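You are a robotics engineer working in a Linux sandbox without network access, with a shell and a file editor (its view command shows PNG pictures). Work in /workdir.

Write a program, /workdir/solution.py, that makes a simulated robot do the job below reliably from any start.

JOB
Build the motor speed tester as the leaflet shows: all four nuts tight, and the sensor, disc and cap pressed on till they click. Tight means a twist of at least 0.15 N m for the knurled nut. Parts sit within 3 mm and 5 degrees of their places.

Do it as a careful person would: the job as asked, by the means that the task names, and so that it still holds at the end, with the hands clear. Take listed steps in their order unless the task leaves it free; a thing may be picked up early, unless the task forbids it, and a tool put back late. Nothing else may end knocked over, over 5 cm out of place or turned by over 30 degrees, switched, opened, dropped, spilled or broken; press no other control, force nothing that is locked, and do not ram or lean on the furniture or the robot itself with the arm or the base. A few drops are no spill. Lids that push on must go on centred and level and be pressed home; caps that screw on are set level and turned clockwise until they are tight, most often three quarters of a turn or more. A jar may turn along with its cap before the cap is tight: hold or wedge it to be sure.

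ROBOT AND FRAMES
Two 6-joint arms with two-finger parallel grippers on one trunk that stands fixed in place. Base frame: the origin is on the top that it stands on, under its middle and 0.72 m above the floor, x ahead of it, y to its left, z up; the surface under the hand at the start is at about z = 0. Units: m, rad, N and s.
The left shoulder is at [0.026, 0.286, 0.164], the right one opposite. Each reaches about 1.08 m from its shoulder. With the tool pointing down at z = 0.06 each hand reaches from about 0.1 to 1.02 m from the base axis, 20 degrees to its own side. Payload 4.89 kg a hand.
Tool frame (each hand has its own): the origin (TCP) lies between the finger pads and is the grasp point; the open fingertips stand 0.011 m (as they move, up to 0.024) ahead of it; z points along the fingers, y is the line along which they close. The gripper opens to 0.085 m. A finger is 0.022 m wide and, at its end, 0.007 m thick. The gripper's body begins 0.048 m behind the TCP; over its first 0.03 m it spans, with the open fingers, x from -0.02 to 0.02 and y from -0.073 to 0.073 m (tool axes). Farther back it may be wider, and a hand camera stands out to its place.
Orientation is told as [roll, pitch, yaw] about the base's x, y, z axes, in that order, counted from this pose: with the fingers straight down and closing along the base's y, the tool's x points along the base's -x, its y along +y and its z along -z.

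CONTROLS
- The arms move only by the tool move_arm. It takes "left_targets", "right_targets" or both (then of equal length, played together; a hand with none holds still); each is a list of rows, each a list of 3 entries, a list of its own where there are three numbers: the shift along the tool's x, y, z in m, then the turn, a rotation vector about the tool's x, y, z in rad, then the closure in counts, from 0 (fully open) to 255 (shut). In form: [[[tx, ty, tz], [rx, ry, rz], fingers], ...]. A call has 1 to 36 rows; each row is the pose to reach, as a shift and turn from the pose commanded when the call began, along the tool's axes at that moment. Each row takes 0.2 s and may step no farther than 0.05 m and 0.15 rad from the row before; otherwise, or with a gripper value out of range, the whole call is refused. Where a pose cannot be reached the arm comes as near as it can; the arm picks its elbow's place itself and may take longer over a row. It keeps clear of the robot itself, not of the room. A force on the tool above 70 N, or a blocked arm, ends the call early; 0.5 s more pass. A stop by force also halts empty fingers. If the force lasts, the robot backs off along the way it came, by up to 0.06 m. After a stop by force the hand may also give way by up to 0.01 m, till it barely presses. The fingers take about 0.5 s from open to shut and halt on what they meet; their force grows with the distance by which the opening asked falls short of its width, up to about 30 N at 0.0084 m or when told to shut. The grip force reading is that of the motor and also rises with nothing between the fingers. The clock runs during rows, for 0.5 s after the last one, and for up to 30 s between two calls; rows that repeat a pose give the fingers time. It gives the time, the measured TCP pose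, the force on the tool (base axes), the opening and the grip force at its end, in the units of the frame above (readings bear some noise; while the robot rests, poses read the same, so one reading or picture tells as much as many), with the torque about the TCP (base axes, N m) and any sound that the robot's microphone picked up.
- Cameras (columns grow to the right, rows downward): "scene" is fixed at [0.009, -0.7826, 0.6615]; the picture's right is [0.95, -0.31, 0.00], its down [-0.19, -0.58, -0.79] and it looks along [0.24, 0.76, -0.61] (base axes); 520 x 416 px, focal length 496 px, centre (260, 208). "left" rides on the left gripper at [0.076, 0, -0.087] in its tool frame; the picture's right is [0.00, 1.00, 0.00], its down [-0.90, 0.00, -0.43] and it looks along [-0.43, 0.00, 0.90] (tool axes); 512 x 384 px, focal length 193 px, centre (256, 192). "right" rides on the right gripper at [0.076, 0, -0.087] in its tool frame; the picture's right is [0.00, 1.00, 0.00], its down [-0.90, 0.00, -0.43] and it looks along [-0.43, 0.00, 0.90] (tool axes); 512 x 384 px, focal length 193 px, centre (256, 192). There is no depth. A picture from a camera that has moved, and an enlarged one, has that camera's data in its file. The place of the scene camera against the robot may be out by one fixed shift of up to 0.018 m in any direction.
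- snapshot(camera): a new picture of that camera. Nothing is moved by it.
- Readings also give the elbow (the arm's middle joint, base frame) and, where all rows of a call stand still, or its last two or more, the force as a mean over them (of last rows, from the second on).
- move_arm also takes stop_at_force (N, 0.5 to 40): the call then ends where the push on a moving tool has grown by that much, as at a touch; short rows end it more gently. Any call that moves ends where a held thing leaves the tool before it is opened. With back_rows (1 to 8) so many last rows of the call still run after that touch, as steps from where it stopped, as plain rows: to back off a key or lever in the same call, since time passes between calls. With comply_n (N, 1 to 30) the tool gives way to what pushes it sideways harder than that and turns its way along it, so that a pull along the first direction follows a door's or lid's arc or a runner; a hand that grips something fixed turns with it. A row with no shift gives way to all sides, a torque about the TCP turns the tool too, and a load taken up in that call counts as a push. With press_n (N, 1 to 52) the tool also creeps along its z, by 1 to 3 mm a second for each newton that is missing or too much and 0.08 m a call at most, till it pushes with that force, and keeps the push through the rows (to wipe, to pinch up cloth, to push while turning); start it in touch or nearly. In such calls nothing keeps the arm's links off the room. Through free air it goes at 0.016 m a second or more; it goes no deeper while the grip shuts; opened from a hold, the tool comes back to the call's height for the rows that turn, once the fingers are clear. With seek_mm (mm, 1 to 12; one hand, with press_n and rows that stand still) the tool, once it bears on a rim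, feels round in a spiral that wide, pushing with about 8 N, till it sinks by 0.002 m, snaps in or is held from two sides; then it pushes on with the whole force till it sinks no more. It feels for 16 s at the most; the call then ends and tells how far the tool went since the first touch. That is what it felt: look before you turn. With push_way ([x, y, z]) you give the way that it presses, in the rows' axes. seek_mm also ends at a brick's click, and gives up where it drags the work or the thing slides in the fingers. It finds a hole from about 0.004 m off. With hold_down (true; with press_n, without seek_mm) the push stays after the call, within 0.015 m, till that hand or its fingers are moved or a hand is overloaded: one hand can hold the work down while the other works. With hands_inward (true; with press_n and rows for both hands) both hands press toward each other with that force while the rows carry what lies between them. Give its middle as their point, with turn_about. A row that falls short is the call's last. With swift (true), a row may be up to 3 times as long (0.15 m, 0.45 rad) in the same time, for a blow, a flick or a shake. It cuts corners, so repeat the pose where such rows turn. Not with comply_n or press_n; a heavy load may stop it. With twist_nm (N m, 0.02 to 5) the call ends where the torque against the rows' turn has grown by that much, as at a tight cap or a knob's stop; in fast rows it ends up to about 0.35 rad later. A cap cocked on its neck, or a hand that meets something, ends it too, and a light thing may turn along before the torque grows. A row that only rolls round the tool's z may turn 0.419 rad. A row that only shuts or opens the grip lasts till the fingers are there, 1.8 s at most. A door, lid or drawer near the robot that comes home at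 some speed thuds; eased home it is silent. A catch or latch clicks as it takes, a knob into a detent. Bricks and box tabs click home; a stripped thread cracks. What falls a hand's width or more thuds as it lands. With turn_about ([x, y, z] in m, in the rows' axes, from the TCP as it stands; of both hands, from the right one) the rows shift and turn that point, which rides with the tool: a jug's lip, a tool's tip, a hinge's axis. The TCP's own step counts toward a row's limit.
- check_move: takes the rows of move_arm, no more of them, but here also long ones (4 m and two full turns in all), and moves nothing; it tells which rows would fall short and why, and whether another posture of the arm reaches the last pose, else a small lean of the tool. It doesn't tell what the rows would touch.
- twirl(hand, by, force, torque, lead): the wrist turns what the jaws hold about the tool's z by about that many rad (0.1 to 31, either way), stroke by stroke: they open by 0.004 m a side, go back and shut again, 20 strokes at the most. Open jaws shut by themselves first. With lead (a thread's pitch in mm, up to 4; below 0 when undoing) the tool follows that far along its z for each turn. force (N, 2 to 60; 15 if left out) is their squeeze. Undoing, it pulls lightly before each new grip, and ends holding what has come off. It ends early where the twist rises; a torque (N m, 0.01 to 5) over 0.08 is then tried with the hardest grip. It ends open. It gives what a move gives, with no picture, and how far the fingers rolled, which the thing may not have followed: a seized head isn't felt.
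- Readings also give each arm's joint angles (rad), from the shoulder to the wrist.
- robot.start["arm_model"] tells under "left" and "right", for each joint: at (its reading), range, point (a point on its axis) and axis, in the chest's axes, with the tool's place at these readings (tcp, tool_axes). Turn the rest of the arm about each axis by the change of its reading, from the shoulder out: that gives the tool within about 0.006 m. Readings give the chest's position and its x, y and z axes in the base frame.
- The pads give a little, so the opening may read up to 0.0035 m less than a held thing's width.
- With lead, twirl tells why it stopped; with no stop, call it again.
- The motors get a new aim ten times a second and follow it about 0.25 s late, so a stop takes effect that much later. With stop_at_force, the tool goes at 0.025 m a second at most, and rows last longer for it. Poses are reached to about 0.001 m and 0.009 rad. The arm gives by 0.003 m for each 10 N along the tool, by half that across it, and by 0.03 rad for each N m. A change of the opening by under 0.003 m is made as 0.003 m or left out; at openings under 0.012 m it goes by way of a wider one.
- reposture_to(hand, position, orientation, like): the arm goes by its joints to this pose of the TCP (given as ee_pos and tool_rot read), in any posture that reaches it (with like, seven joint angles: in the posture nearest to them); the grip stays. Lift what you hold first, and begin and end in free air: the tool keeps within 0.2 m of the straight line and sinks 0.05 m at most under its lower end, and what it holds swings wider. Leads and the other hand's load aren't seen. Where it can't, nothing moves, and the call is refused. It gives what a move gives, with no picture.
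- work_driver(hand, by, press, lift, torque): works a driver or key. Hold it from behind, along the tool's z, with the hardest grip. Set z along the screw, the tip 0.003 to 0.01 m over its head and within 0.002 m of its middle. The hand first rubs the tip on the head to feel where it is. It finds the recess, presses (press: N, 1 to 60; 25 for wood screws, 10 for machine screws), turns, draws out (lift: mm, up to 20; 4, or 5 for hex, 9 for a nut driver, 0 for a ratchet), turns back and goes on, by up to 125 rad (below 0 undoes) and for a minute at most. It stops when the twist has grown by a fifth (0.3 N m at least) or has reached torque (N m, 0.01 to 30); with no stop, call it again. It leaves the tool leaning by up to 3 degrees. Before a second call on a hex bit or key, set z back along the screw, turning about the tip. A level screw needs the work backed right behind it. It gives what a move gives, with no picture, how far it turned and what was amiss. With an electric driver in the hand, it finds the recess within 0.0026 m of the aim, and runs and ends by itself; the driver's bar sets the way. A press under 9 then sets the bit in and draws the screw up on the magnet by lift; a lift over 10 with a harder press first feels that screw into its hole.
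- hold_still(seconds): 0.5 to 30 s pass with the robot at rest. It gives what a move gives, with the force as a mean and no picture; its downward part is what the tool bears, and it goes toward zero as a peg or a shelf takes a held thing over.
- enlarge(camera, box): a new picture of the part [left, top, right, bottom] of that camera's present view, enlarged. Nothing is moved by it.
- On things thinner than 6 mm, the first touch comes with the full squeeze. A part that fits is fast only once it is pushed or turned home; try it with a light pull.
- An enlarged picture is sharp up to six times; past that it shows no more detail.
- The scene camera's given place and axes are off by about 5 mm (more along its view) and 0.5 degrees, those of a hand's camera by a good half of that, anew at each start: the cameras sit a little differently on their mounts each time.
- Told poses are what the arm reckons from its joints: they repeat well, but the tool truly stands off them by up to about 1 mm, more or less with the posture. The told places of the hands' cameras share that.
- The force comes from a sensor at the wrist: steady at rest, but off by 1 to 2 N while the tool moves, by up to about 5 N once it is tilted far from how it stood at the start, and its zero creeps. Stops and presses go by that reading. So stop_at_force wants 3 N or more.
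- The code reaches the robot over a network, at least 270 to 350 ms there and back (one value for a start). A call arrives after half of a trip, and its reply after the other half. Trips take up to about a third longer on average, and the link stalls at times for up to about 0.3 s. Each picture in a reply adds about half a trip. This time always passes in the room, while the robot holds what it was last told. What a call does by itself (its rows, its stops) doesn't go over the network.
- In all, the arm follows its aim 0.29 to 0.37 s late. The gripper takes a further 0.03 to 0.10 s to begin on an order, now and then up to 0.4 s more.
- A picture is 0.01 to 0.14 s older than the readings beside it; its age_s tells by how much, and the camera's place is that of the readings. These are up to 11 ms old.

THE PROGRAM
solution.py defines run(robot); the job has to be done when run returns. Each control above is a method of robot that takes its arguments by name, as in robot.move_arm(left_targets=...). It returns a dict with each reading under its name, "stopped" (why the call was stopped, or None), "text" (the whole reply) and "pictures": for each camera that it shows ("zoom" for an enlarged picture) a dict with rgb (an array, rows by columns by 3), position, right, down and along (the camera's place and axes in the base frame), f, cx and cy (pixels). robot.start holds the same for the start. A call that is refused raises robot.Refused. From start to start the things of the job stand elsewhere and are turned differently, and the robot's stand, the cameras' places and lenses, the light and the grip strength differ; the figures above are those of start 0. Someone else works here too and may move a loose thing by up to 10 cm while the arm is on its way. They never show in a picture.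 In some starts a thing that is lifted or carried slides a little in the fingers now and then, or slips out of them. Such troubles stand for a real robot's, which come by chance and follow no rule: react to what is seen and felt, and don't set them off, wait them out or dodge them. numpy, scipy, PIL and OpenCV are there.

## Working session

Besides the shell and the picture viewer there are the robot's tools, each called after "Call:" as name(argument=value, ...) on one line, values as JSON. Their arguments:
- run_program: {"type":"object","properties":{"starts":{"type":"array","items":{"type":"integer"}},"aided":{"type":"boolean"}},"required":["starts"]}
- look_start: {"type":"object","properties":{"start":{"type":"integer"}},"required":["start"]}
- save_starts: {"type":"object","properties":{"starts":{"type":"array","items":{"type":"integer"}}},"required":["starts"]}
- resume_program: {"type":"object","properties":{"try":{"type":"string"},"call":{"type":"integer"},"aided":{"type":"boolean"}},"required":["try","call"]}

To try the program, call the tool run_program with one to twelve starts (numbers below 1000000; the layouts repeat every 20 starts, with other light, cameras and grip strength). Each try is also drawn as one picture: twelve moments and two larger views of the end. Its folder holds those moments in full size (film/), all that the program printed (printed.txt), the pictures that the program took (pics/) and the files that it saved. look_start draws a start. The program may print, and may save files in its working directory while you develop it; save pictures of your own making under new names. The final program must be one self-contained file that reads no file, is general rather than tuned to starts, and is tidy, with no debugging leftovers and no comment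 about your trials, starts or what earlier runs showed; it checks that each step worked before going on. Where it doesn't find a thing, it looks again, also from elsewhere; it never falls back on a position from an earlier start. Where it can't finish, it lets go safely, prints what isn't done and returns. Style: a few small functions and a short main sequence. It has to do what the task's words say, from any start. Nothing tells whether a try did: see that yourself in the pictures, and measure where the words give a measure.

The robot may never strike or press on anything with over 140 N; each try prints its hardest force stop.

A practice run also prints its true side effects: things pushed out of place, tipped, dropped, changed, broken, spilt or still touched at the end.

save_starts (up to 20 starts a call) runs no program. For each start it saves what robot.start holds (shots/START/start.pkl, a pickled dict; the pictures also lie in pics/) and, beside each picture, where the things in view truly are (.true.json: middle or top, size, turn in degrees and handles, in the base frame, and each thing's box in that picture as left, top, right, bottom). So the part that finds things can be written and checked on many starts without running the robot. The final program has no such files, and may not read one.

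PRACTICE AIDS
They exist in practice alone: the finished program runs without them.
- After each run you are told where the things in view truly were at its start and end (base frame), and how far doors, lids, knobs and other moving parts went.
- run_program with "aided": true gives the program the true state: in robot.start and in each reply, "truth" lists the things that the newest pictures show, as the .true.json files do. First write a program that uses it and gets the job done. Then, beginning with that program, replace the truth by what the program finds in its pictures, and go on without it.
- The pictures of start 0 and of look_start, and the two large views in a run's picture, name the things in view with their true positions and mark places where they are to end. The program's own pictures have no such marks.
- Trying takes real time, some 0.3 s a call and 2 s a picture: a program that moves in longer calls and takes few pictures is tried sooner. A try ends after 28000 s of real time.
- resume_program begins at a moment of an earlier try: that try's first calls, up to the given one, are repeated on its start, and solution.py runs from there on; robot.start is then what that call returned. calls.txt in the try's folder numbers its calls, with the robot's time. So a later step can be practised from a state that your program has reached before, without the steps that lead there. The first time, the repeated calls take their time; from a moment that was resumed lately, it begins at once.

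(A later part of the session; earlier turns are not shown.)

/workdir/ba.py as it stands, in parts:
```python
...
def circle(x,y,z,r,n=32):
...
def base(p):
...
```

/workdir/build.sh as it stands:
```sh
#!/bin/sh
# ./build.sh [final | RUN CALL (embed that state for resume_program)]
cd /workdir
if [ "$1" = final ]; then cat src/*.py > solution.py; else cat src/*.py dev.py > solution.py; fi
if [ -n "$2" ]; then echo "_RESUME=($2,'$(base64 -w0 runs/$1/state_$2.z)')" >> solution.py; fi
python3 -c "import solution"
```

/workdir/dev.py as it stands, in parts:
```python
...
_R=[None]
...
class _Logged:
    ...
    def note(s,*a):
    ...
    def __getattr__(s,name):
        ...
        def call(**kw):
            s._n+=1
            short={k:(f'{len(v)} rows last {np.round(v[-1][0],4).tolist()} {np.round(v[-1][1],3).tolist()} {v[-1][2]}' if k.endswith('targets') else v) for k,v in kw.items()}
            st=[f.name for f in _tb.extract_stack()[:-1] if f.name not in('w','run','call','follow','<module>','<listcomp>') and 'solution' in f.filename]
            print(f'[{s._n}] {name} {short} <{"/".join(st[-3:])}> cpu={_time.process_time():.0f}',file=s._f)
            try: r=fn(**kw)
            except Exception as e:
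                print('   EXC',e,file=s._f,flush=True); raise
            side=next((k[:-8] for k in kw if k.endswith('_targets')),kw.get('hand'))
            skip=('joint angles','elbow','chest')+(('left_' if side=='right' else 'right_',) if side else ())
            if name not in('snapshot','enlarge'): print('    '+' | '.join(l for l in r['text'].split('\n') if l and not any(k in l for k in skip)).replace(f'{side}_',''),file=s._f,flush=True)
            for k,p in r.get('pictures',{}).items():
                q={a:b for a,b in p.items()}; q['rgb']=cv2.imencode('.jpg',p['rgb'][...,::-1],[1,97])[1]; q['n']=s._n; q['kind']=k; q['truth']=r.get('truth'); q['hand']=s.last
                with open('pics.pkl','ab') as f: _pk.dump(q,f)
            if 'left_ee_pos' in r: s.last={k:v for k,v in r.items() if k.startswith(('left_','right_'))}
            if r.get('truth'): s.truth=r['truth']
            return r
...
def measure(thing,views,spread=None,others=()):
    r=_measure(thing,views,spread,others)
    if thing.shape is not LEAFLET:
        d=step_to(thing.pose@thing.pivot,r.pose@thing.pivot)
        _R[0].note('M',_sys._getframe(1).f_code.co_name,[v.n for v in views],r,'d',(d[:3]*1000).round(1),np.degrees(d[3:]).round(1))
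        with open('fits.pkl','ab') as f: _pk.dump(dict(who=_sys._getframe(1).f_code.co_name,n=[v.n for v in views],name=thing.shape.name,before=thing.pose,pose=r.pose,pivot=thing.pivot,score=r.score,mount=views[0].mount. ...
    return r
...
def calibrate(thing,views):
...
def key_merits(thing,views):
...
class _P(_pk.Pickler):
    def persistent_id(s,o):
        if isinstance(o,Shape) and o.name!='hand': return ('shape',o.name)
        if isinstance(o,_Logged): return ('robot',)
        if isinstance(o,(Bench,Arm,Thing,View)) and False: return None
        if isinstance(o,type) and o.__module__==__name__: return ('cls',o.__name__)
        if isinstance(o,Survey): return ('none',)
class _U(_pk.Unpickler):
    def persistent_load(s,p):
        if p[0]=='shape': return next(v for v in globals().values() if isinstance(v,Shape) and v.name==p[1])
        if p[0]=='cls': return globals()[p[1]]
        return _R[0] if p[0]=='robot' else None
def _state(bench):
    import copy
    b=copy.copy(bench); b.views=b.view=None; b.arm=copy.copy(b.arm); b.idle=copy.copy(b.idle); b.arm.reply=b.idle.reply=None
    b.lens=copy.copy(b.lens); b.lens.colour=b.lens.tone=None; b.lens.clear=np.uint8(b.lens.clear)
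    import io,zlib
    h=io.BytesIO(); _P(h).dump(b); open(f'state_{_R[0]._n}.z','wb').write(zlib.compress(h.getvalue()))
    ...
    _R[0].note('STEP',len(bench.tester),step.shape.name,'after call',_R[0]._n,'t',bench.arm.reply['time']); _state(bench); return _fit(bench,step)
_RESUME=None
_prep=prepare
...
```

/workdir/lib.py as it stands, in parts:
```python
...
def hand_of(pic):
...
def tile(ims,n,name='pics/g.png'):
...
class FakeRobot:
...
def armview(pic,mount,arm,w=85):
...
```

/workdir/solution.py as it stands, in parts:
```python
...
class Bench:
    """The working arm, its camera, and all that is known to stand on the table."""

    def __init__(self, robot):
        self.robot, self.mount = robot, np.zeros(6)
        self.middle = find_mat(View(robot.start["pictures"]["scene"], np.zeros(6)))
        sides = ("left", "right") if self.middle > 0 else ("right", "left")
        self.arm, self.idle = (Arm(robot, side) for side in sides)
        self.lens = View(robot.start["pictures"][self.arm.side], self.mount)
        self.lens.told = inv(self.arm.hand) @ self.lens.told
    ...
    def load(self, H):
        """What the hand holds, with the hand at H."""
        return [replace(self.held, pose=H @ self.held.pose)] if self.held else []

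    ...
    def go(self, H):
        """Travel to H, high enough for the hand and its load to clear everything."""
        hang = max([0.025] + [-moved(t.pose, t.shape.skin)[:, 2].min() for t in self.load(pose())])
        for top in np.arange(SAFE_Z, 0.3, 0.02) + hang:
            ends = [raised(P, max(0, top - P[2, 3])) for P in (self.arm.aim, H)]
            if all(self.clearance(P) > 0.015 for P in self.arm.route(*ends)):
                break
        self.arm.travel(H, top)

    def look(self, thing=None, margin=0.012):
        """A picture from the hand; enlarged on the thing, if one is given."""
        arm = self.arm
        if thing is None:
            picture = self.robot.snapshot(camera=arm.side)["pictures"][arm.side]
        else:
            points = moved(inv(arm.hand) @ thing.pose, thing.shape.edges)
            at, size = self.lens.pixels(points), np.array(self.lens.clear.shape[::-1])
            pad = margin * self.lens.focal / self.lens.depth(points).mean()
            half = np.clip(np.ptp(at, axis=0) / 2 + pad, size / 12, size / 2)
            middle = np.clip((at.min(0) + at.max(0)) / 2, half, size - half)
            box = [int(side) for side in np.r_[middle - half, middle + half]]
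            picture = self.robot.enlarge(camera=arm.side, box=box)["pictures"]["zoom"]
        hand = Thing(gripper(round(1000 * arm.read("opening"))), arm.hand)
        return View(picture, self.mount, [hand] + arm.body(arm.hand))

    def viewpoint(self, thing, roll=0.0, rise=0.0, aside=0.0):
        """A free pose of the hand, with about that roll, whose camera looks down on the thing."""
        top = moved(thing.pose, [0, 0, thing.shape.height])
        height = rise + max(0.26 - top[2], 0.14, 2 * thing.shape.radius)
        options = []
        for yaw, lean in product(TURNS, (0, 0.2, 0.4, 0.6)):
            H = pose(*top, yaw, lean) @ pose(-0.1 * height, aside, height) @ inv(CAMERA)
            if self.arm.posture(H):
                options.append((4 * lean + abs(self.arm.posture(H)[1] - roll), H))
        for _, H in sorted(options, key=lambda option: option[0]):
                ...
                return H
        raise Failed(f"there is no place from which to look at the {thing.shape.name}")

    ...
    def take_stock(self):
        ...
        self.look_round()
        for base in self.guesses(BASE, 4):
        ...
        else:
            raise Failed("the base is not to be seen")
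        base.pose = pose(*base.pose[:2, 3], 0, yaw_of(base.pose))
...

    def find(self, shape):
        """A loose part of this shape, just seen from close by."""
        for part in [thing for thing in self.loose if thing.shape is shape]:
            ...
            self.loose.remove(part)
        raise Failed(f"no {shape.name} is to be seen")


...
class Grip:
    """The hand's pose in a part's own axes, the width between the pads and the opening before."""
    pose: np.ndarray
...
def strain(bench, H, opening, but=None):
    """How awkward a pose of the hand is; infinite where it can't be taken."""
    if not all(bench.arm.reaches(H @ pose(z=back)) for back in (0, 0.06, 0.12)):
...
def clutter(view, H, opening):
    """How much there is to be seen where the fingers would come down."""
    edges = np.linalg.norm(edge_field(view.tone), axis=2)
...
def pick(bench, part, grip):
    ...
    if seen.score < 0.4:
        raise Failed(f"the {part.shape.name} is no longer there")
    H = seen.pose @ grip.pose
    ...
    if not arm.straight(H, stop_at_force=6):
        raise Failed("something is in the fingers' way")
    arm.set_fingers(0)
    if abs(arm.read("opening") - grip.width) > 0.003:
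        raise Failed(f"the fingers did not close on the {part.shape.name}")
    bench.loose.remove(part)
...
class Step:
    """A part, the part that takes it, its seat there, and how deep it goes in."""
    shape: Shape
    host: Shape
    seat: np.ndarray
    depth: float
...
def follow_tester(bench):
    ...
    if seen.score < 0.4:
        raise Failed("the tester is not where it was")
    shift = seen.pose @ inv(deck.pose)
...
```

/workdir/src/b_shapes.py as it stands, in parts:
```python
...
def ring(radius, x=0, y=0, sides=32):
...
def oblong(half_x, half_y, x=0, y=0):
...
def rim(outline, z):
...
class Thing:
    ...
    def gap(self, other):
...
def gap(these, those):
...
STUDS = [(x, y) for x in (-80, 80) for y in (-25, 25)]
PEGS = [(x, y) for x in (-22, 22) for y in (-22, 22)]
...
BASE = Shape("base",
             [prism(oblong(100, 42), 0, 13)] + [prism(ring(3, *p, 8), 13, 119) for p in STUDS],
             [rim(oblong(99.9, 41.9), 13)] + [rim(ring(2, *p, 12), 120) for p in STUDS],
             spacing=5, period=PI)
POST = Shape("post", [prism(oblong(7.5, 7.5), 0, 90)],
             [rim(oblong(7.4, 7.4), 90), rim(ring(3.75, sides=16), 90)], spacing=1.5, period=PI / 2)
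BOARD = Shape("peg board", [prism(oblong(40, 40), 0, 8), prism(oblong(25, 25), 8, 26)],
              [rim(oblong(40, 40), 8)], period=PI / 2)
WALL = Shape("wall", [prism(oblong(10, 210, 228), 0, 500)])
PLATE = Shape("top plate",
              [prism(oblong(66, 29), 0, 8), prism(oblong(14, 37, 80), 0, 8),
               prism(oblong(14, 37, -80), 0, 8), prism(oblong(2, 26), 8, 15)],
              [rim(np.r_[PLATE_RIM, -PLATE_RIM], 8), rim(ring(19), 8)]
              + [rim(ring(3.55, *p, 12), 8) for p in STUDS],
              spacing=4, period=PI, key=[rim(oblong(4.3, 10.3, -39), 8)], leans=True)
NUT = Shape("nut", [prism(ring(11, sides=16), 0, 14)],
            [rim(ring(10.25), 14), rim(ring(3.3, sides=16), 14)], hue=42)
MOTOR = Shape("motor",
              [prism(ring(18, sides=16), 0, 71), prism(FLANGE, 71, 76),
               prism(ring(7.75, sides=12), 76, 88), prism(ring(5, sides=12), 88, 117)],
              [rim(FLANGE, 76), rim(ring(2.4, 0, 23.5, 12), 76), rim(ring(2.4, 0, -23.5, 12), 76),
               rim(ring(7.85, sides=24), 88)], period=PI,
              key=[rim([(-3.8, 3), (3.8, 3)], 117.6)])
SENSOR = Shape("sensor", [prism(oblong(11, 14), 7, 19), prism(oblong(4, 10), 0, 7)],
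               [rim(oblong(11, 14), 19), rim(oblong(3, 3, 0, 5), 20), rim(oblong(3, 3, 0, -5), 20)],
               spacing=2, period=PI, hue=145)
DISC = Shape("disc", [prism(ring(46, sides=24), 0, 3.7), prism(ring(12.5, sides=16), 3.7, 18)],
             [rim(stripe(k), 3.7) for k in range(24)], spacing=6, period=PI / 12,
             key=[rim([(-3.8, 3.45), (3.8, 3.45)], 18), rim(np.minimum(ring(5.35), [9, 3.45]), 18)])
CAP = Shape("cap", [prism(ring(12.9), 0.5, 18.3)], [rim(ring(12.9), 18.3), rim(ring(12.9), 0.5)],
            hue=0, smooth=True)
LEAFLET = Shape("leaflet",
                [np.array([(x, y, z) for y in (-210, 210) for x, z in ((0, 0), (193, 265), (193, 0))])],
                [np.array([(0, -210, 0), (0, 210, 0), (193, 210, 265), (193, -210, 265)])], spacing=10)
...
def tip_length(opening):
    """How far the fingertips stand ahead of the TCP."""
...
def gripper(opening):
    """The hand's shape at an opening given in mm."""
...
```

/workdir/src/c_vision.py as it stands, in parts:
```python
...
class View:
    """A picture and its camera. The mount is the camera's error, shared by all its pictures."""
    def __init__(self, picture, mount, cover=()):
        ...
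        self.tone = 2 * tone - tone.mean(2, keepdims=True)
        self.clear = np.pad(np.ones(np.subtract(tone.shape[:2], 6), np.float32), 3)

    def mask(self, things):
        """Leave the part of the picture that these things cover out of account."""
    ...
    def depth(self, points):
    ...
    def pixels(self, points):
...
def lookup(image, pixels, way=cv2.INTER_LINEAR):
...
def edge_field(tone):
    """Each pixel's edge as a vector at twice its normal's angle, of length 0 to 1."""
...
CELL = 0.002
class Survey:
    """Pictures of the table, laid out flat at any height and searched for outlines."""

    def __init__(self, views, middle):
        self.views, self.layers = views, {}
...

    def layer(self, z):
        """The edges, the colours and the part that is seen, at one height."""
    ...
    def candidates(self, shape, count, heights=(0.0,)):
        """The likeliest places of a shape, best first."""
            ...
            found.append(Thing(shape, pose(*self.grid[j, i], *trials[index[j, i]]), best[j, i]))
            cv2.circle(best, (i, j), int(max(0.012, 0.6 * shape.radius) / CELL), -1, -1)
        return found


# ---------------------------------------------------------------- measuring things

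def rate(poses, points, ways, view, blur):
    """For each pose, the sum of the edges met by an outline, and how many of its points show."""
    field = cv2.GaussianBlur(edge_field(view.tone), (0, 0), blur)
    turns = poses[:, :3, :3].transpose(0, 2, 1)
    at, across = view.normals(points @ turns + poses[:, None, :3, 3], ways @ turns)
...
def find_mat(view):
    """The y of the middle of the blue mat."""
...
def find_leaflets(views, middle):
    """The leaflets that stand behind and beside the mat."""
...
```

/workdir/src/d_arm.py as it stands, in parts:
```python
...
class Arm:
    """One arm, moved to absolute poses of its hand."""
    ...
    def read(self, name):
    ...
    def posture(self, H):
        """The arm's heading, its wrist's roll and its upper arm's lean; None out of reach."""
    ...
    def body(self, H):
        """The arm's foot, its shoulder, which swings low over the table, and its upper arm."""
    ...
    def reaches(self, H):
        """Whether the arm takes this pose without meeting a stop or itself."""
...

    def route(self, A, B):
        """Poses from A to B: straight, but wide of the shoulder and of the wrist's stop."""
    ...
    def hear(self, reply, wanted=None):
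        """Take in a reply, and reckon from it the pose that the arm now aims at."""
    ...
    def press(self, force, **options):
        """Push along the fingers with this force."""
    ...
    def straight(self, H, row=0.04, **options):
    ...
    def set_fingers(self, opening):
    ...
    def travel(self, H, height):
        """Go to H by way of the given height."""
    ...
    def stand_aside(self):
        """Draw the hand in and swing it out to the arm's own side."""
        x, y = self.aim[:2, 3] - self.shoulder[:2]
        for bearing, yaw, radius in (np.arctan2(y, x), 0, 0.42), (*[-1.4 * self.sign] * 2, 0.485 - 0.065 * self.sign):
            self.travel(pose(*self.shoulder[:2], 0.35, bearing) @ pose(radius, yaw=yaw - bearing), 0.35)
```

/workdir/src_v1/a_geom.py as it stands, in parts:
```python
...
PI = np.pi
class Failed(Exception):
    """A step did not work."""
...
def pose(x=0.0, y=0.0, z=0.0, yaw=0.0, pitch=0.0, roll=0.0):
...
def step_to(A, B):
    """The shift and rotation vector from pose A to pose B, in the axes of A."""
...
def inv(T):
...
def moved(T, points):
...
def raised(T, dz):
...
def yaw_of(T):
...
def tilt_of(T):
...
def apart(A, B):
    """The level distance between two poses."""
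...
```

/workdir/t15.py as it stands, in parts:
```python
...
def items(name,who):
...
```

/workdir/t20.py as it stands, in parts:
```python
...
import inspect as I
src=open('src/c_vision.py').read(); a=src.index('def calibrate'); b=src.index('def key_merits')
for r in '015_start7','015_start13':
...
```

```bash
cd /workdir && cat > ed.py <<'E'
def sub(f,a,b,n=1):
    f='/workdir/'+f; s=open(f).read(); assert a in s,(f,a); open(f,'w').write(s.replace(a,b) if n==0 else s.replace(a,b,n))
def between(f,a,b,new):
    f='/workdir/'+f; s=open(f).read(); i=s.index(a); j=s.index(b,i+1) if b else len(s); open(f,'w').write(s[:i]+new+s[j:])
E
python3 - <<'E'
from ed import *
f='src/b_shapes.py'
sub(f,'[rim(oblong(7.4, 7.4), 90), rim(ring(3.75, sides=16), 90)]','[rim(oblong(7.25, 7.25), 90), rim(ring(3.75, sides=16), 90)]')
f='src/c_vision.py'
between(f,'    def __init__(self, views, middle):','    def layer','''    def __init__(self, views, middle, ahead=0.7, aside=0.6):
        self.views, self.layers = views, {}
        self.grid = np.dstack(np.meshgrid(np.arange(-0.04, ahead, CELL),
                                          middle + np.arange(-aside, aside, CELL)))

''')
sub(f,'''            cv2.circle(best, (i, j), int(max(0.012, 0.6 * shape.radius) / CELL), -1, -1)
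        return found
''','''            cv2.circle(best, (i, j), int(max(0.012, 0.6 * shape.radius) / CELL), -1, -1)
        return found

    def room(self, points):
        """How far each of these points lies from anything that shows on the table."""
        edges, _, seen = self.layer(0.0)
        bare = seen & (np.linalg.norm(cv2.blur(edges, (2, 2)), axis=2) < 0.4)
        room = CELL * cv2.distanceTransform(np.uint8(bare), cv2.DIST_L2, 3)
        return lookup(room, (points[None, :, :2] - self.grid[0, 0]) / CELL + 0.5)[0]
''')
f='src/d_arm.py'
sub(f,'''    def route(self, A, B):''','''    def swings_clear(self, H, things):
        """Whether the shoulder passes all these things as the arm swings outward to H."""
        for thing in things:
            if apart(thing.pose, pose(*self.shoulder)) < 0.22 + thing.shape.radius:
                x, y, z = (moved(thing.pose, thing.shape.skin) - [*self.shoulder[:2], 0]).T
                radius = np.maximum(np.hypot(x, y), 0.07)
                limits = self.sign * np.arctan2(y, x) - np.arccos(0.07 / radius)
                if np.any((radius < 0.215) & (z > 0.085) & (limits > self.sign * self.posture(H)[0])):
                    return False
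        return True

    def route(self, A, B):''')
sub(f,'''        for bearing, yaw, radius in (np.arctan2(y, x), 0, 0.42), (*[-1.4 * self.sign] * 2, 0.485 - 0.065 * self.sign):
            self.travel(pose(*self.shoulder[:2], 0.35, bearing) @ pose(radius, yaw=yaw - bearing), 0.35)
''','''        self.travel(pose(*self.shoulder[:2] + 0.42 * np.array([x, y]) / np.hypot(x, y), 0.35), 0.35)
        self.travel(pose(*self.shoulder[:2], 0.35, -1.4 * self.sign) @ pose(0.485 - 0.065 * self.sign), 0.35)
''')
E
cat > src/e_bench.py <<'E'


# ---------------------------------------------------------------- the bench

CAMERA = pose(-0.076, 0, 0.087)
TURNS = np.arange(24) * PI / 12
SAFE_Z = 0.145
STATIONS = (0.24, -0.29), (0.46, -0.29), (0.46, 0), (0.24, 0), (0.46, 0.29), (0.24, 0.29)
PARTS = {BOARD: 1, PLATE: 1, NUT: 4, MOTOR: 1, SENSOR: 1, DISC: 1, CAP: 1}
SEEN = 0.4


class Bench:
    """The working arm, its camera, and all that is known to stand on the table."""

    def __init__(self, robot):
        self.robot, self.mount = robot, np.zeros(6)
        self.middle = find_mat(View(robot.start["pictures"]["scene"], np.zeros(6)))
        sides = ("left", "right") if self.middle > 0 else ("right", "left")
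        self.arm, self.idle = (Arm(robot, side) for side in sides)
        self.lens = View(robot.start["pictures"][self.arm.side], self.mount)
        self.lens.told = inv(self.arm.hand) @ self.lens.told
        self.scenery, self.loose, self.tester, self.held = [], [], [], None
        self.hazards, self.misses = [], []

    def things(self, but=None):
        return [thing for thing in self.scenery + self.loose + self.tester if thing is not but]

    def deck(self):
        """The part that tells best where the tester stands."""
        return [thing for thing in self.tester if thing.shape in (BASE, PLATE)][-1]

    def load(self, H):
        """What the hand holds, with the hand at H."""
        return [replace(self.held, pose=H @ self.held.pose)] if self.held else []

    def fingers(self, H):
        return Thing(gripper(round(1000 * max(self.arm.opening, self.arm.read("opening")))), H)

    def clearance(self, H):
        return gap([self.fingers(H)] + self.load(H), self.things())

    def allows(self, H):
        return self.arm.reaches(H) and self.arm.swings_clear(H, self.things() + self.hazards)

    def go(self, H):
        """Travel to H, high enough for the hand and its load to clear everything."""
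        hang = max([0.025] + [-moved(t.pose, t.shape.skin)[:, 2].min() for t in self.load(pose())])
        for top in np.arange(SAFE_Z, 0.3, 0.02) + hang:
            ends = [raised(P, max(0, top - P[2, 3])) for P in (self.arm.aim, H)]
            if all(self.clearance(P) > 0.015 for P in self.arm.route(*ends)):
                break
        self.arm.travel(H, top)

    def look(self, thing=None, margin=0.012):
        """A picture from the hand; enlarged on the thing, if one is given."""
        arm = self.arm
        if thing is None:
            picture = self.robot.snapshot(camera=arm.side)["pictures"][arm.side]
        else:
            points = moved(inv(arm.hand) @ thing.pose, thing.shape.edges)
            at, size = self.lens.pixels(points), np.array(self.lens.clear.shape[::-1])
            pad = margin * self.lens.focal / self.lens.depth(points).mean()
            half = np.clip(np.ptp(at, axis=0) / 2 + pad, size / 12, size / 2)
            middle = np.clip((at.min(0) + at.max(0)) / 2, half, size - half)
            box = [int(side) for side in np.r_[middle - half, middle + half]]
            picture = self.robot.enlarge(camera=arm.side, box=box)["pictures"]["zoom"]
        hand = Thing(gripper(max(0, round(1000 * arm.read("opening")) - 2)), arm.hand)
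        return View(picture, self.mount, [hand] + arm.body(arm.hand))

    def viewpoint(self, thing, roll=0.0, rise=0.0, aside=0.0):
        """A free pose of the hand, with about that roll, whose camera looks down on the thing."""
        top = moved(thing.pose, [0, 0, thing.shape.height])
        height = rise + max(0.26 - top[2], 0.14, 2 * thing.shape.radius)
        options = []
        for yaw, lean, up in product(TURNS, (0, 0.2, 0.4, 0.6), (0, 0.1)):
            H = pose(*top, yaw, lean) @ pose(-0.1 * height, aside, height + up) @ inv(CAMERA)
            if self.arm.posture(H):
                options.append((4 * lean + 30 * up + abs(self.arm.posture(H)[1] - roll), H))
        for _, H in sorted(options, key=lambda option: option[0]):
            if self.allows(H) and self.clearance(H) > 0.02:
                return H
        raise Failed(f"there is no place from which to look at the {thing.shape.name}")

    def spot(self, thing, spread=None, margin=0.012):
        """The thing where a new picture from here shows it, or None."""
        self.view = self.look(thing, margin)
        seen = measure(thing, [self.view], spread, self.things(but=thing) + self.load(self.arm.hand))
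        return seen if seen.score > SEEN else None

    def inspect(self, thing, spread=None):
        """The thing where it is seen from close above, if need be from two sides, or None."""
        for roll in 0, 1.6:
            self.go(self.viewpoint(thing, roll))
            if seen := self.spot(thing, spread, 0.03 if thing.shape.radius < 0.04 else 0.012):
                return seen

    def place_tester(self, deck):
        """Move the whole tester along with its deck."""
        shift = deck.pose @ inv(self.deck().pose)
        if abs(yaw_of(shift)) > PI / 2:
            shift = deck.pose @ pose(yaw=PI) @ inv(self.deck().pose)
        for thing in self.tester:
            thing.pose = shift @ thing.pose

    def calibrate_on(self, thing):
        views = []
        for stance in (0, 0.1, 0), (-1.6, 0, 0), (0, 0, 0.07), (0, 0, -0.07), (1.6, 0, 0):
            self.go(self.viewpoint(thing, *stance))
            views.append(self.look(thing, 0.02))
        calibrate(thing, views)

    def look_round(self):
        """Picture the table from the robot's middle outward, as far as the shoulder swings clear."""
        views = []
        for x, y in STATIONS:
            H = pose(x, self.middle - self.arm.sign * y, 0.38, 0, 0.18) @ inv(CAMERA)
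            if self.allows(H):
                self.go(H)
                views.append(self.look())
                views[-1].mask(views[-1].cover + self.load(H))
                near = Survey(views, self.arm.shoulder[1], 0.45, 0.4)
                self.hazards = [thing for shape in (BASE, MOTOR)
                                for thing in near.candidates(shape, 1) if thing.score > 0.25]
        if not self.scenery:
            leaflets = find_leaflets(views, self.middle)
            self.scenery = leaflets + [Thing(WALL, leaflet.pose) for leaflet in leaflets]
        for view in views:
            view.mask([thing for thing in self.scenery if thing.shape is LEAFLET])
        return views

    def find_tester(self, views):
        survey, play = Survey(views, self.middle), (0.01, 0.01, 0.008, 0, 0, 0.06)
        if not self.tester:
            for guess in survey.candidates(BASE, 4):
                if base := self.inspect(guess, play):
                    self.tester = [Thing(BASE, pose(*base.pose[:2, 3], 0, yaw_of(base.pose)))]
                    return self.calibrate_on(self.deck())
        else:
            deck = self.deck()
            for guess in [replace(deck)] + survey.candidates(deck.shape, 3, [deck.pose[2, 3].round(3)]):
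                self.place_tester(guess)
                if seen := self.inspect(deck, play):
                    return self.place_tester(seen)
        raise Failed("the base is not to be seen")

    def take_stock(self):
        """Look round, find the tester, and list the parts that still lie loose."""
        views = self.look_round()
        self.loose = []
        self.find_tester(views)
        for view in views:
            view.mask(self.tester)
        self.survey, self.hazards = Survey(views, self.middle), []
        for shape, count in PARTS.items():
            count -= sum(thing.shape is shape for thing in self.tester + self.load(pose()))
            misses = [miss for miss in self.misses if miss.shape is shape]
            guesses = self.survey.candidates(shape, count + len(misses),
                                             (0.0, 0.012) if shape is PLATE else (0.0,))
            self.loose += [guess for guess in guesses
                           if all(apart(guess.pose, miss.pose) > 0.01 for miss in misses)][:count]
        self.loose += [Thing(POST, self.loose[0].pose @ pose(x / 1000, y / 1000, 0.008)) for x, y in PEGS
                       if sum(thing.shape is POST for thing in self.tester) < 4]

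    def find(self, shape):
        """A loose part of this shape, just seen from close by."""
        for part in [thing for thing in self.loose if thing.shape is shape]:
            if seen := self.inspect(part):
                part.pose = seen.pose
                if len(shape.key[0]):
                    poses, merits = key_merits(part, [self.view])
                    part.pose = poses[merits.argmax()]
                return part
            self.loose.remove(part)
            self.misses.append(part)
        raise Failed(f"no {shape.name} is to be seen")
E
cat > src/f_work.py <<'E'


# ---------------------------------------------------------------- taking hold and putting down

@dataclass
class Grip:
    """The hand's pose in a part's own axes, the width between the pads and the opening before."""
    pose: np.ndarray
    width: float
    opening: float


HOLDS = {  # where the fingertips meet, and the widths at even turns round the part
    POST: ((0, 0, 0.068), [0.015] * 4),
    PLATE: ((0, 0, 0.001), [0.058] * 2),
    NUT: ((0, 0, 0.003), [0.022] * 24),
    MOTOR: ((0, -0.001, 0.091), [0.008, 0.010] * 2),
    SENSOR: ((0, 0, 0.009), [0.028, 0.022] * 2),
    DISC: ((0, 0, 0.0055), [0.025] * 24),
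    CAP: ((0, 0, 0.003), [0.026] * 24),
}


def grips(shape, lean=0.0):
    """The ways to hold a part. A leaning hand takes it with the lower corner of its pads."""
    tips, widths = HOLDS[shape]
    for (k, width), room in product(enumerate(widths), (0.014, 0.008)):
        corner = raised(pose(*tips, 2 * PI * k / len(widths), lean), 0.002 * abs(lean))
        yield Grip(corner @ pose(-0.007 * np.sign(lean), 0, tip_length(width)), width, width + room)


def strain(bench, H, opening, but=None):
    """How awkward a pose of the hand is; infinite where it can't be taken."""
    if not all(bench.allows(H @ pose(z=back)) for back in (0, 0.06, 0.12)):
        return np.inf
    hands = [Thing(gripper(round(1000 * opening)), H @ pose(z=back)) for back in (0, 0.04, 0.08)]
    room = gap(hands, bench.things(but))
    if room < 0.001 or moved(H, hands[0].shape.skin)[:, 2].min() < -0.002:
        return np.inf
    return 0.01 / room + 0.1 * bench.arm.posture(H)[1] ** 2


def clutter(view, H, opening):
    """How much there is to be seen where the fingers would come down."""
    ys = opening / 2 + np.arange(0.001, 0.017, 0.001)
    spots = np.array(list(product(np.arange(-0.013, 0.014, 0.001), np.r_[-ys, ys], [-0.02])))
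    return np.linalg.norm(lookup(view.field, view.pixels(moved(H, spots))[None]), axis=2).mean()


def ranked_grips(bench, part, lean=0.0):
    """The grips by which the part can be taken from where it lies, the easiest first."""
    options = [(strain(bench, part.pose @ grip.pose, grip.opening, part)
                + 8 * clutter(bench.view, part.pose @ grip.pose, grip.opening)
                + 0.006 / (grip.opening - grip.width), grip) for grip in grips(part.shape, lean)]
    return [grip for cost, grip in sorted(options, key=lambda option: option[0]) if cost < np.inf]


def pick(bench, part, grip):
    arm = bench.arm
    arm.opening = grip.opening
    bench.go(part.pose @ grip.pose @ pose(z=0.12))
    arm.straight(part.pose @ grip.pose @ pose(z=0.045))
    seen = bench.spot(part, (0.003, 0.003, 0, 0, 0, part.shape.play[5] / 4))
    if not seen:
        raise Failed(f"the {part.shape.name} is no longer there")
    H = seen.pose @ grip.pose
    arm.straight(H @ pose(z=0.035))
    if not arm.straight(H, stop_at_force=6) and step_to(H, arm.hand)[2] > 0.002:
        raise Failed("something is in the fingers' way")
    arm.set_fingers(0)
    if abs(arm.read("opening") - grip.width) > 0.003:
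        raise Failed(f"the fingers did not close on the {part.shape.name}")
    bench.loose.remove(part)
    x, _, z = step_to(arm.hand, H)[:3]
    bench.held = Thing(part.shape, pose(x, 0, z) @ inv(grip.pose), pivot=grip.pose)
    arm.straight(raised(H, 0.025), stop_at_force=15)
    if not arm.straight(H @ pose(z=0.08) if tilt_of(H) < 0.1 else raised(H @ pose(z=0.05), 0.025)):
        raise Failed(f"the {part.shape.name} did not come along")


def measure_held(bench):
    """See how the part sits in the fingers, and whether it has slid along them."""
    hand = bench.arm.hand
    part = bench.load(hand)[0]
    views, turn = [bench.look(part)], min(0.02, part.shape.period)
    if part.shape.radius > 0.04:
        seen = measure(part, views, (0.004, 0.003, 0.008, 0, 0.05, turn))
    else:
        seen = measure(part, views, (0.004, 0.002, 0, 0, 0, turn))
        if seen.score < SEEN or abs(step_to(part.pose @ part.pivot, seen.pose @ part.pivot)[0]) > 0.0018:
            seen = measure(part, views, (0.0001, 0.002, 0.012, 0, 0, turn))
    if seen.score < SEEN:
        raise Failed(f"the {part.shape.name} does not sit well in the fingers")
    bench.held.pose = inv(hand) @ seen.pose


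def let_go(bench):
    """Open the fingers a little and draw back; give the part as it was left."""
    arm = bench.arm
    arm.set_fingers(arm.read("opening") + 0.008)
    part, bench.held = bench.load(arm.hand)[0], None
    arm.straight(arm.aim @ pose(z=0.06))
    return part


def free_places(bench, shape, near):
    """Places within easy reach where a part would stand well clear of everything, nearest first."""
    places = np.array(list(product(np.arange(0.15, 0.56, 0.015), bench.middle + np.arange(-0.4, 0.4, 0.015))))
    room = np.minimum(bench.survey.room(places) - shape.radius, 0.035)
    easy = np.linalg.norm(places - bench.arm.shoulder[:2], axis=1) > 0.28 + shape.radius
    cost = np.linalg.norm(places - near[:2, 3], axis=1) - 20 * room
    for k in np.argsort(cost):
        if easy[k] and room[k] > 0.01:
            yield places[k]


def put_down(bench):
    """Set the held part down on a free place."""
    arm, shape = bench.arm, bench.held.shape
    for place in free_places(bench, shape, arm.aim):
        hands = [pose(*place, 0, yaw) @ inv(bench.held.pose) for yaw in TURNS[::3]]
        strains = [strain(bench, H, arm.read("opening") + 0.008) for H in hands]
        H = hands[np.argmin(strains)]
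        if min(strains) < np.inf and gap(bench.load(H), bench.things()) > 0.025:
            break
    else:
        raise Failed(f"there is no room to put the {shape.name} down")
    bench.go(raised(H, 0.04))
    arm.straight(raised(H, -0.005), stop_at_force=4)
    if arm.hand[2, 3] - H[2, 3] > 0.01:
        raise Failed(f"something lies under the {shape.name}")
    part = let_go(bench)
    bench.loose.insert(0, Thing(shape, pose(*part.pose[:2, 3], 0, yaw_of(part.pose))))


def move_aside(bench, part):
    """Take a part from an awkward place, with the hand leaning as far as it must, to an easy one."""
    for lean in 0, 0.25, -0.25, 0.45, -0.45, 0.65, -0.65, 0.85, -0.85:
        for grip in ranked_grips(bench, part, lean):
            pick(bench, part, grip)
            return put_down(bench)
    raise Failed(f"the {part.shape.name} can't be reached")


# ---------------------------------------------------------------- building

@dataclass
class Step:
    """A part, the part that takes it, its seat there, and how deep it goes in.

    Proud is how far above its seat it comes to rest before it is screwed or pressed home.
    """
    shape: Shape
    host: Shape
    seat: np.ndarray
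    ways_round: int
    depth: float
    proud: float = 0.0


STEPS = ([Step(POST, BASE, pose(x / 1000, y / 1000, 0.014), 4, 0.106) for x, y in STUDS]
         + [Step(PLATE, BASE, pose(z=0.104), 2, 0.016)]
         + [Step(NUT, BASE, pose(x / 1000, y / 1000, 0.112), 24, 0.008, 0.0045) for x, y in STUDS]
         + [Step(MOTOR, PLATE, pose(z=-0.063), 1, 0.078),
            Step(SENSOR, PLATE, pose(-0.039, 0, 0.001), 2, 0.007, 0.002),
            Step(DISC, MOTOR, pose(z=0.088), 1, 0.030, 0.002),
            Step(CAP, DISC, pose(z=0.018), 24, 0.012, 0.002)])
NEARBY = (0.004, 0.004, 0.002, 0, 0, 0.03)


def seat_of(bench, step, turn=0.0):
    host = next(thing for thing in bench.tester if thing.shape is step.host)
    return host.pose @ step.seat @ pose(yaw=turn)


def fetch(bench, step):
    """Take up the step's part so that it can go on its seat; give its turn there."""
    turns = np.arange(step.ways_round) * 2 * PI / step.ways_round
    for _ in range(2):
        part = bench.find(step.shape)
        for grip in ranked_grips(bench, part):
            strains = [strain(bench, seat_of(bench, step, turn) @ grip.pose, grip.width + 0.008)
                       for turn in turns]
            if min(strains) < np.inf:
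                pick(bench, part, grip)
                return turns[np.argmin(strains)]
        move_aside(bench, part)
    raise Failed(f"the {step.shape.name} can't be brought to its seat")


def follow_tester(bench):
    deck = bench.spot(bench.deck(), NEARBY)
    if not deck:
        raise Failed("the tester is not where it was")
    bench.place_tester(deck)


def line_up(bench, step, turn):
    """Bring the held part just over its seat, going by fresh pictures of both."""
    def over_seat(height):
        return raised(seat_of(bench, step, turn) @ inv(bench.held.pose), step.depth + height)

    H = over_seat(0.03)
    if step.shape.radius > 0.04:
        H = max((H @ pose(y=aside) for aside in (0.085, -0.085)),
                key=lambda P: bench.allows(P) * bench.clearance(P))
    bench.go(H)
    follow_tester(bench)
    measure_held(bench)
    if apart(H, over_seat(0)) > 0.01:
        bench.arm.straight(over_seat(0.03))
    bench.arm.straight(over_seat(0.005))


def lower(bench, step, turn):
    """Lower the part on to its seat, feeling for the hole wherever it catches."""
    def height():
        return (bench.load(arm.hand)[0].pose - seat_of(bench, step, turn))[2, 3]

    arm = bench.arm
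    for _ in range(4):
        arm.straight(raised(arm.aim, -height() - 0.004), stop_at_force=8)
        bench.robot.note("LEFT", step.shape.name, (1000 * step_to(seat_of(bench, step, turn), bench.load(arm.hand)[0].pose)).round(1))
        if arm.read("opening") < 0.003:
            raise Failed(f"the {step.shape.name} slipped out of the fingers")
        if height() < step.proud + 0.0025:
            return
        before = height()
        arm.press(15, seek_mm=4)
        bench.robot.note("SOUGHT", step.shape.name, (1000 * step_to(seat_of(bench, step, turn), bench.load(arm.hand)[0].pose)).round(1))
        if before - height() < 0.001:
            measure_held(bench)
    raise Failed(f"the {step.shape.name} does not go in")


def tighten(bench, step):
    arm = bench.arm
    for _ in range(5):
        arm.hear(bench.robot.twirl(hand=arm.side, by=31, torque=0.25, lead=1.0))
        bench.robot.note("TWIRLED", (1000 * step_to(seat_of(bench, step), bench.load(arm.hand)[0].pose)).round(1))
        if arm.reply["stopped"]:
            return
        arm.straight(pose(*seat_of(bench, step)[:2, 3], arm.aim[2, 3], yaw_of(arm.aim)))
    raise Failed("the nut does not come tight")


def fit(bench, step):
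    arm = bench.arm
    turn = fetch(bench, step)
    line_up(bench, step, turn)
    arm.sounds.clear()
    lower(bench, step, turn)
    if step.shape in (SENSOR, DISC, CAP):
        arm.press(35)
        bench.robot.note("PRESSED", step.shape.name, (1000 * step_to(seat_of(bench, step, turn), bench.load(arm.hand)[0].pose)).round(1), arm.sounds)
    if step.shape is NUT:
        tighten(bench, step)
    let_go(bench)
    part = Thing(step.shape, seat_of(bench, step, turn))
    bench.tester.append(part)
    bench.go(bench.viewpoint(part))
    follow_tester(bench)
    seen = bench.spot(part, (0.003, 0.003, 0, 0, 0, min(0.1, part.shape.period)))
    if seen:
        part.pose = seen.pose


def recover(bench):
    """Draw back, see how things stand, and put down what the hand still holds."""
    arm = bench.arm
    if bench.held and arm.read("opening") < 0.003 or not bench.held:
        bench.held = None
        arm.set_fingers(max(0.03, arm.read("opening") + 0.008))
    arm.straight(arm.aim @ pose(z=0.05), stop_at_force=20)
    bench.take_stock()
    if bench.held:
        put_down(bench)


def make_room(bench):
    """Clear the sweep of the arm's shoulder."""
    outmost = pose(0.24, bench.middle - bench.arm.sign * 0.35, 0.3)
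    if not bench.arm.swings_clear(outmost, bench.loose):
        move_aside(bench, bench.find(MOTOR))
        bench.take_stock()


def prepare(robot):
    bench = Bench(robot)
    bench.idle.stand_aside()
    bench.take_stock()
    make_room(bench)
    return bench


def run(robot):
    bench = prepare(robot)
    for step in STEPS[len(bench.tester) - 1:]:
        for attempt in range(2):
            try:
                if attempt:
                    recover(bench)
                fit(bench, step)
                break
            except Failed as trouble:
                print(step.shape.name, trouble)
        else:
            break
E
python3 - <<'E'
from ed import *
f='src/c_vision.py'
sub(f,"        self.clear = np.pad","        self.field = edge_field(self.tone)\n        self.clear = np.pad")
sub(f,"cv2.GaussianBlur(edge_field(view.tone), (0, 0), blur)","cv2.GaussianBlur(view.field, (0, 0), blur)")
sub('dev.py',"b.views=b.view=None","b.view=None")
sub('dev.py',"b.lens.colour=b.lens.tone=None","b.lens.colour=b.lens.tone=b.lens.field=None")
sub('dev.py',"        if isinstance(o,Survey): return ('none',)\n","        if isinstance(o,Survey):\n            e,_,seen=o.layer(0.0); return ('survey',o.grid[0,0],o.grid.shape,np.packbits(seen&(np.linalg.norm(cv2.blur(e,(2,2)),axis=2)<.4)))\n")
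sub('dev.py',"        return _R[0] if","""        if p[0]=='survey':
            o=Survey([],0); n,m,_=p[2]; o.grid=p[1]+CELL*np.dstack(np.meshgrid(np.arange(m),np.arange(n))); o.layers[0.0]=np.zeros((n,m,2),np.float32),None,np.unpackbits(p[3])[:n*m].reshape(n,m)>0; return o
        return _R[0] if""")
sub('dev.py',"_RESUME=None","""_ts=Bench.take_stock
def _ts2(s):
    _ts(s); _R[0].note('STOCK',*[f'{t.shape.name[:5]}({t.pose[0,3]*1000:.0f},{t.pose[1,3]*1000:.0f}){t.score:.2f}' for t in s.loose if t.shape is not POST])
Bench.take_stock=_ts2
_RESUME=None""")
sub('dev.py',"_R[0].note('M',_sys._getframe(1).f_code.co_name,","_R[0].note('M',_sys._getframe(2 if _sys._getframe(1).f_code.co_name=='spot' else 1).f_code.co_name,")
E
./build.sh; cat dat.py; python3 -c "
from dat import load
d=load(50); print(d.keys(), [(k,type(v)) for k,v in d.items()])"
```

```text
import pickle,glob,numpy as np
def load(s):
    f=sorted(glob.glob(f'runs/01[13]_start{s}/data.pkl'))[-1]; return pickle.load(open(f,'rb'))
dict_keys(['survey', 'looks', 'yc', 'side', 'truth']) [('survey', <class 'list'>), ('looks', <class 'list'>), ('yc', <class 'numpy.float64'>), ('side', <class 'str'>), ('truth', <class 'list'>)]
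```

```bash
cd /workdir && cat > t23.py <<'E'
from lib import *
ims=[]
for s in 41,50,52,45,46,54,44,55,47:
    d=load(s); arm=Arm(FakeRobot(s),d['side']); pics=d['survey']
    key=lambda p:(-arm.sign*p['position'][1]//.15,p['position'][0])
    pics=sorted(pics,key=lambda p:-arm.sign*(arm.posture(hand_of(p)) or [0])[0])
    T={t['name']:t for t in d['truth']}
    print(s,[np.round(p['position'],2).tolist() for p in pics] if s==41 else '', 'true',T['steel base']['centre'][:2],T['test motor']['centre'][:2])
    views=[]
    for p in pics[:4]:
        views.append(armview(p,np.zeros(6),arm)); t=time.time()
        near=Survey(views,arm.shoulder[1],.45,.4)
        print('   ',[(g.shape.name,g.pose[:2,3].round(3).tolist(),round(float(g.score),2)) for sh in (BASE,MOTOR) for g in near.candidates(sh,2)],round(time.time()-t,1))
    if len(ims)<4:
        S=Survey([armview(p,np.zeros(6),arm) for p in pics],d['yc']); g=S.grid.reshape(-1,2)
        room=np.concatenate([S.room(c) for c in np.array_split(g,20)]).reshape(S.grid.shape[:2])
        im=np.uint8(S.layer(0.)[1][...,::-1]).copy(); im[room<.001]=(0,0,255); im[room>.035,1]=255
        ims.append(np.ascontiguousarray(im.transpose(1,0,2)[::-1,::-1]))
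tile(ims,2)
E
python3 t23.py
```

```text
41 [[0.24, 0.21, 0.38], [0.46, 0.21, 0.38], [0.46, 0.5, 0.38], [0.24, 0.5, 0.38], [0.46, 0.79, 0.38], [0.24, 0.79, 0.38]] true [0.265, 0.457] [0.315, 0.205]
    [('base', [0.266, 0.46], 0.58), ('base', [0.21, 0.332], 0.35), ('motor', [0.314, 0.202], 0.52), ('motor', [0.356, 0.208], 0.46)] 0.8
    [('base', [0.262, 0.46], 0.55), ('base', [0.21, 0.332], 0.35), ('motor', [0.312, 0.204], 0.45), ('motor', [0.254, 0.12], 0.39)] 0.9
    [('base', [0.262, 0.458], 0.54), ('base', [0.21, 0.332], 0.35), ('motor', [0.36, 0.702], 0.45), ('motor', [0.312, 0.204], 0.44)] 0.9
    [('base', [0.262, 0.456], 0.6), ('base', [0.21, 0.334], 0.33), ('motor', [0.312, 0.204], 0.43), ('motor', [0.39, 0.646], 0.4)] 1.1
50  true [0.316, 0.502] [0.247, 0.346]
    [('base', [0.312, 0.504], 0.64), ('base', [0.272, 0.28], 0.33), ('motor', [0.232, 0.336], 0.71), ('motor', [0.398, 0.246], 0.39)] 0.8
    [('base', [0.312, 0.504], 0.65), ('base', [0.214, 0.338], 0.31), ('motor', [0.232, 0.336], 0.71), ('motor', [0.136, 0.222], 0.37)] 0.9
    [('base', [0.314, 0.502], 0.77), ('base', [0.212, 0.336], 0.31), ('motor', [0.232, 0.336], 0.71), ('motor', [0.378, 0.654], 0.44)] 0.9
    [('base', [0.314, 0.502], 0.67), ('base', [0.214, 0.664], 0.31), ('motor', [0.232, 0.336], 0.58), ('motor', [0.38, 0.65], 0.38)] 1.0
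52  true [0.365, 0.519] [0.249, 0.37]
    [('base', [0.368, 0.516], 0.6), ('base', [0.218, 0.334], 0.37), ('motor', [0.24, 0.354], 0.73), ('motor', [0.21, 0.516], 0.42)] 0.8
    [('base', [0.37, 0.518], 0.65), ('base', [0.218, 0.334], 0.36), ('motor', [0.24, 0.354], 0.73), ('motor', [0.21, 0.516], 0.42)] 0.9
    [('base', [0.37, 0.518], 0.76), ('base', [0.218, 0.334], 0.35), ('motor', [0.24, 0.354], 0.73), ('motor', [0.21, 0.516], 0.42)] 0.9
    [('base', [0.37, 0.518], 0.68), ('base', [0.218, 0.338], 0.34), ('motor', [0.24, 0.354], 0.6), ('motor', [0.208, 0.578], 0.41)] 1.0
45  true [0.331, 0.467] [0.477, 0.275]
    [('base', [0.332, 0.47], 0.59), ('base', [0.348, 0.594], 0.31), ('motor', [0.416, 0.112], 0.47), ('motor', [0.412, 0.564], 0.45)] 0.8
    [('base', [0.332, 0.47], 0.61), ('base', [0.338, 0.084], 0.31), ('motor', [0.202, 0.294], 0.44), ('motor', [0.412, 0.564], 0.41)] 0.8
    [('base', [0.332, 0.47], 0.62), ('base', [0.338, 0.084], 0.3), ('motor', [0.202, 0.294], 0.44), ('motor', [0.256, 0.124], 0.39)] 0.9
    [('base', [0.332, 0.47], 0.64), ('base', [0.338, 0.084], 0.3), ('motor', [0.202, 0.294], 0.43), ('motor', [0.254, 0.042], 0.39)] 1.0
46  true [0.296, 0.517] [0.379, 0.325]
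    [('base', [0.296, 0.516], 0.68), ('base', [0.296, 0.134], 0.34), ('motor', [0.376, 0.324], 0.66), ('motor', [0.382, 0.566], 0.48)] 0.8
    [('base', [0.296, 0.516], 0.68), ('base', [0.296, 0.134], 0.35), ('motor', [0.38, 0.324], 0.64), ('motor', [0.406, 0.104], 0.41)] 0.8
    [('base', [0.296, 0.516], 0.67), ('base', [0.296, 0.134], 0.34), ('motor', [0.38, 0.324], 0.57), ('motor', [0.406, 0.104], 0.41)] 0.9
    [('base', [0.296, 0.516], 0.64), ('base', [0.296, 0.134], 0.34), ('motor', [0.38, 0.324], 0.53), ('motor', [0.274, 0.05], 0.41)] 1.0
54  true [0.353, 0.487] [0.31, 0.202]
    [('base', [0.354, 0.484], 0.6), ('base', [0.22, 0.338], 0.35), ('motor', [0.31, 0.202], 0.6), ('motor', [0.414, 0.12], 0.42)] 0.8
    [('base', [0.354, 0.484], 0.58), ('base', [0.22, 0.338], 0.35), ('motor', [0.312, 0.202], 0.41), ('motor', [0.276, 0.282], 0.37)] 0.8
    [('base', [0.356, 0.486], 0.61), ('base', [0.22, 0.338], 0.34), ('motor', [0.358, 0.684], 0.4), ('motor', [0.312, 0.202], 0.4)] 0.9
    [('base', [0.356, 0.486], 0.56), ('base', [0.274, 0.718], 0.34), ('motor', [0.312, 0.202], 0.38), ('motor', [0.256, 0.056], 0.36)] 1.0
44  true [0.175, -0.154] [0.473, -0.379]
    [('base', [0.176, -0.164], 0.58), ('base', [0.432, -0.128], 0.28), ('motor', [0.408, -0.196], 0.39), ('motor', [0.394, -0.064], 0.37)] 0.8
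    [('base', [0.176, -0.164], 0.58), ('base', [0.418, -0.132], 0.3), ('motor', [0.408, -0.196], 0.39), ('motor', [0.426, -0.066], 0.31)] 0.9
    [('base', [0.174, -0.158], 0.51), ('base', [0.348, -0.46], 0.35), ('motor', [0.348, -0.404], 0.42), ('motor', [0.236, -0.266], 0.42)] 0.9
    [('base', [0.174, -0.158], 0.51), ('base', [0.35, -0.462], 0.34), ('motor', [0.236, -0.266], 0.42), ('motor', [0.216, -0.426], 0.38)] 1.0
55  true [0.338, -0.129] [0.136, -0.203]
    [('base', [0.338, -0.13], 0.56), ('base', [0.376, -0.248], 0.29), ('motor', [0.288, -0.204], 0.4), ('motor', [0.23, -0.036], 0.35)] 0.8
    [('base', [0.338, -0.134], 0.57), ('base', [0.386, -0.242], 0.28), ('motor', [0.288, -0.204], 0.4), ('motor', [0.23, -0.036], 0.35)] 0.9
    [('base', [0.336, -0.13], 0.65), ('base', [0.214, -0.256], 0.35), ('motor', [0.134, -0.204], 0.57), ('motor', [0.418, -0.44], 0.42)] 0.9
    [('base', [0.336, -0.13], 0.65), ('base', [0.214, -0.256], 0.35), ('motor', [0.134, -0.204], 0.57), ('motor', [0.204, -0.378], 0.4)] 1.0
47  true [0.362, -0.123] [0.594, -0.378]
    [('base', [0.362, -0.116], 0.54), ('base', [0.36, -0.184], 0.33), ('motor', [0.428, -0.118], 0.36), ('motor', [0.35, -0.166], 0.35)] 0.8
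    [('base', [0.362, -0.118], 0.52), ('base', [0.36, -0.184], 0.33), ('motor', [0.35, -0.166], 0.35), ('motor', [0.238, -0.074], 0.3)] 0.8
    [('base', [0.362, -0.118], 0.54), ('base', [0.36, -0.196], 0.34), ('motor', [0.21, -0.204], 0.43), ('motor', [0.314, -0.44], 0.41)] 1.0
    [('base', [0.36, -0.12], 0.57), ('base', [0.36, -0.196], 0.3), ('motor', [0.21, -0.204], 0.43), ('motor', [0.314, -0.44], 0.41)] 0.9
```

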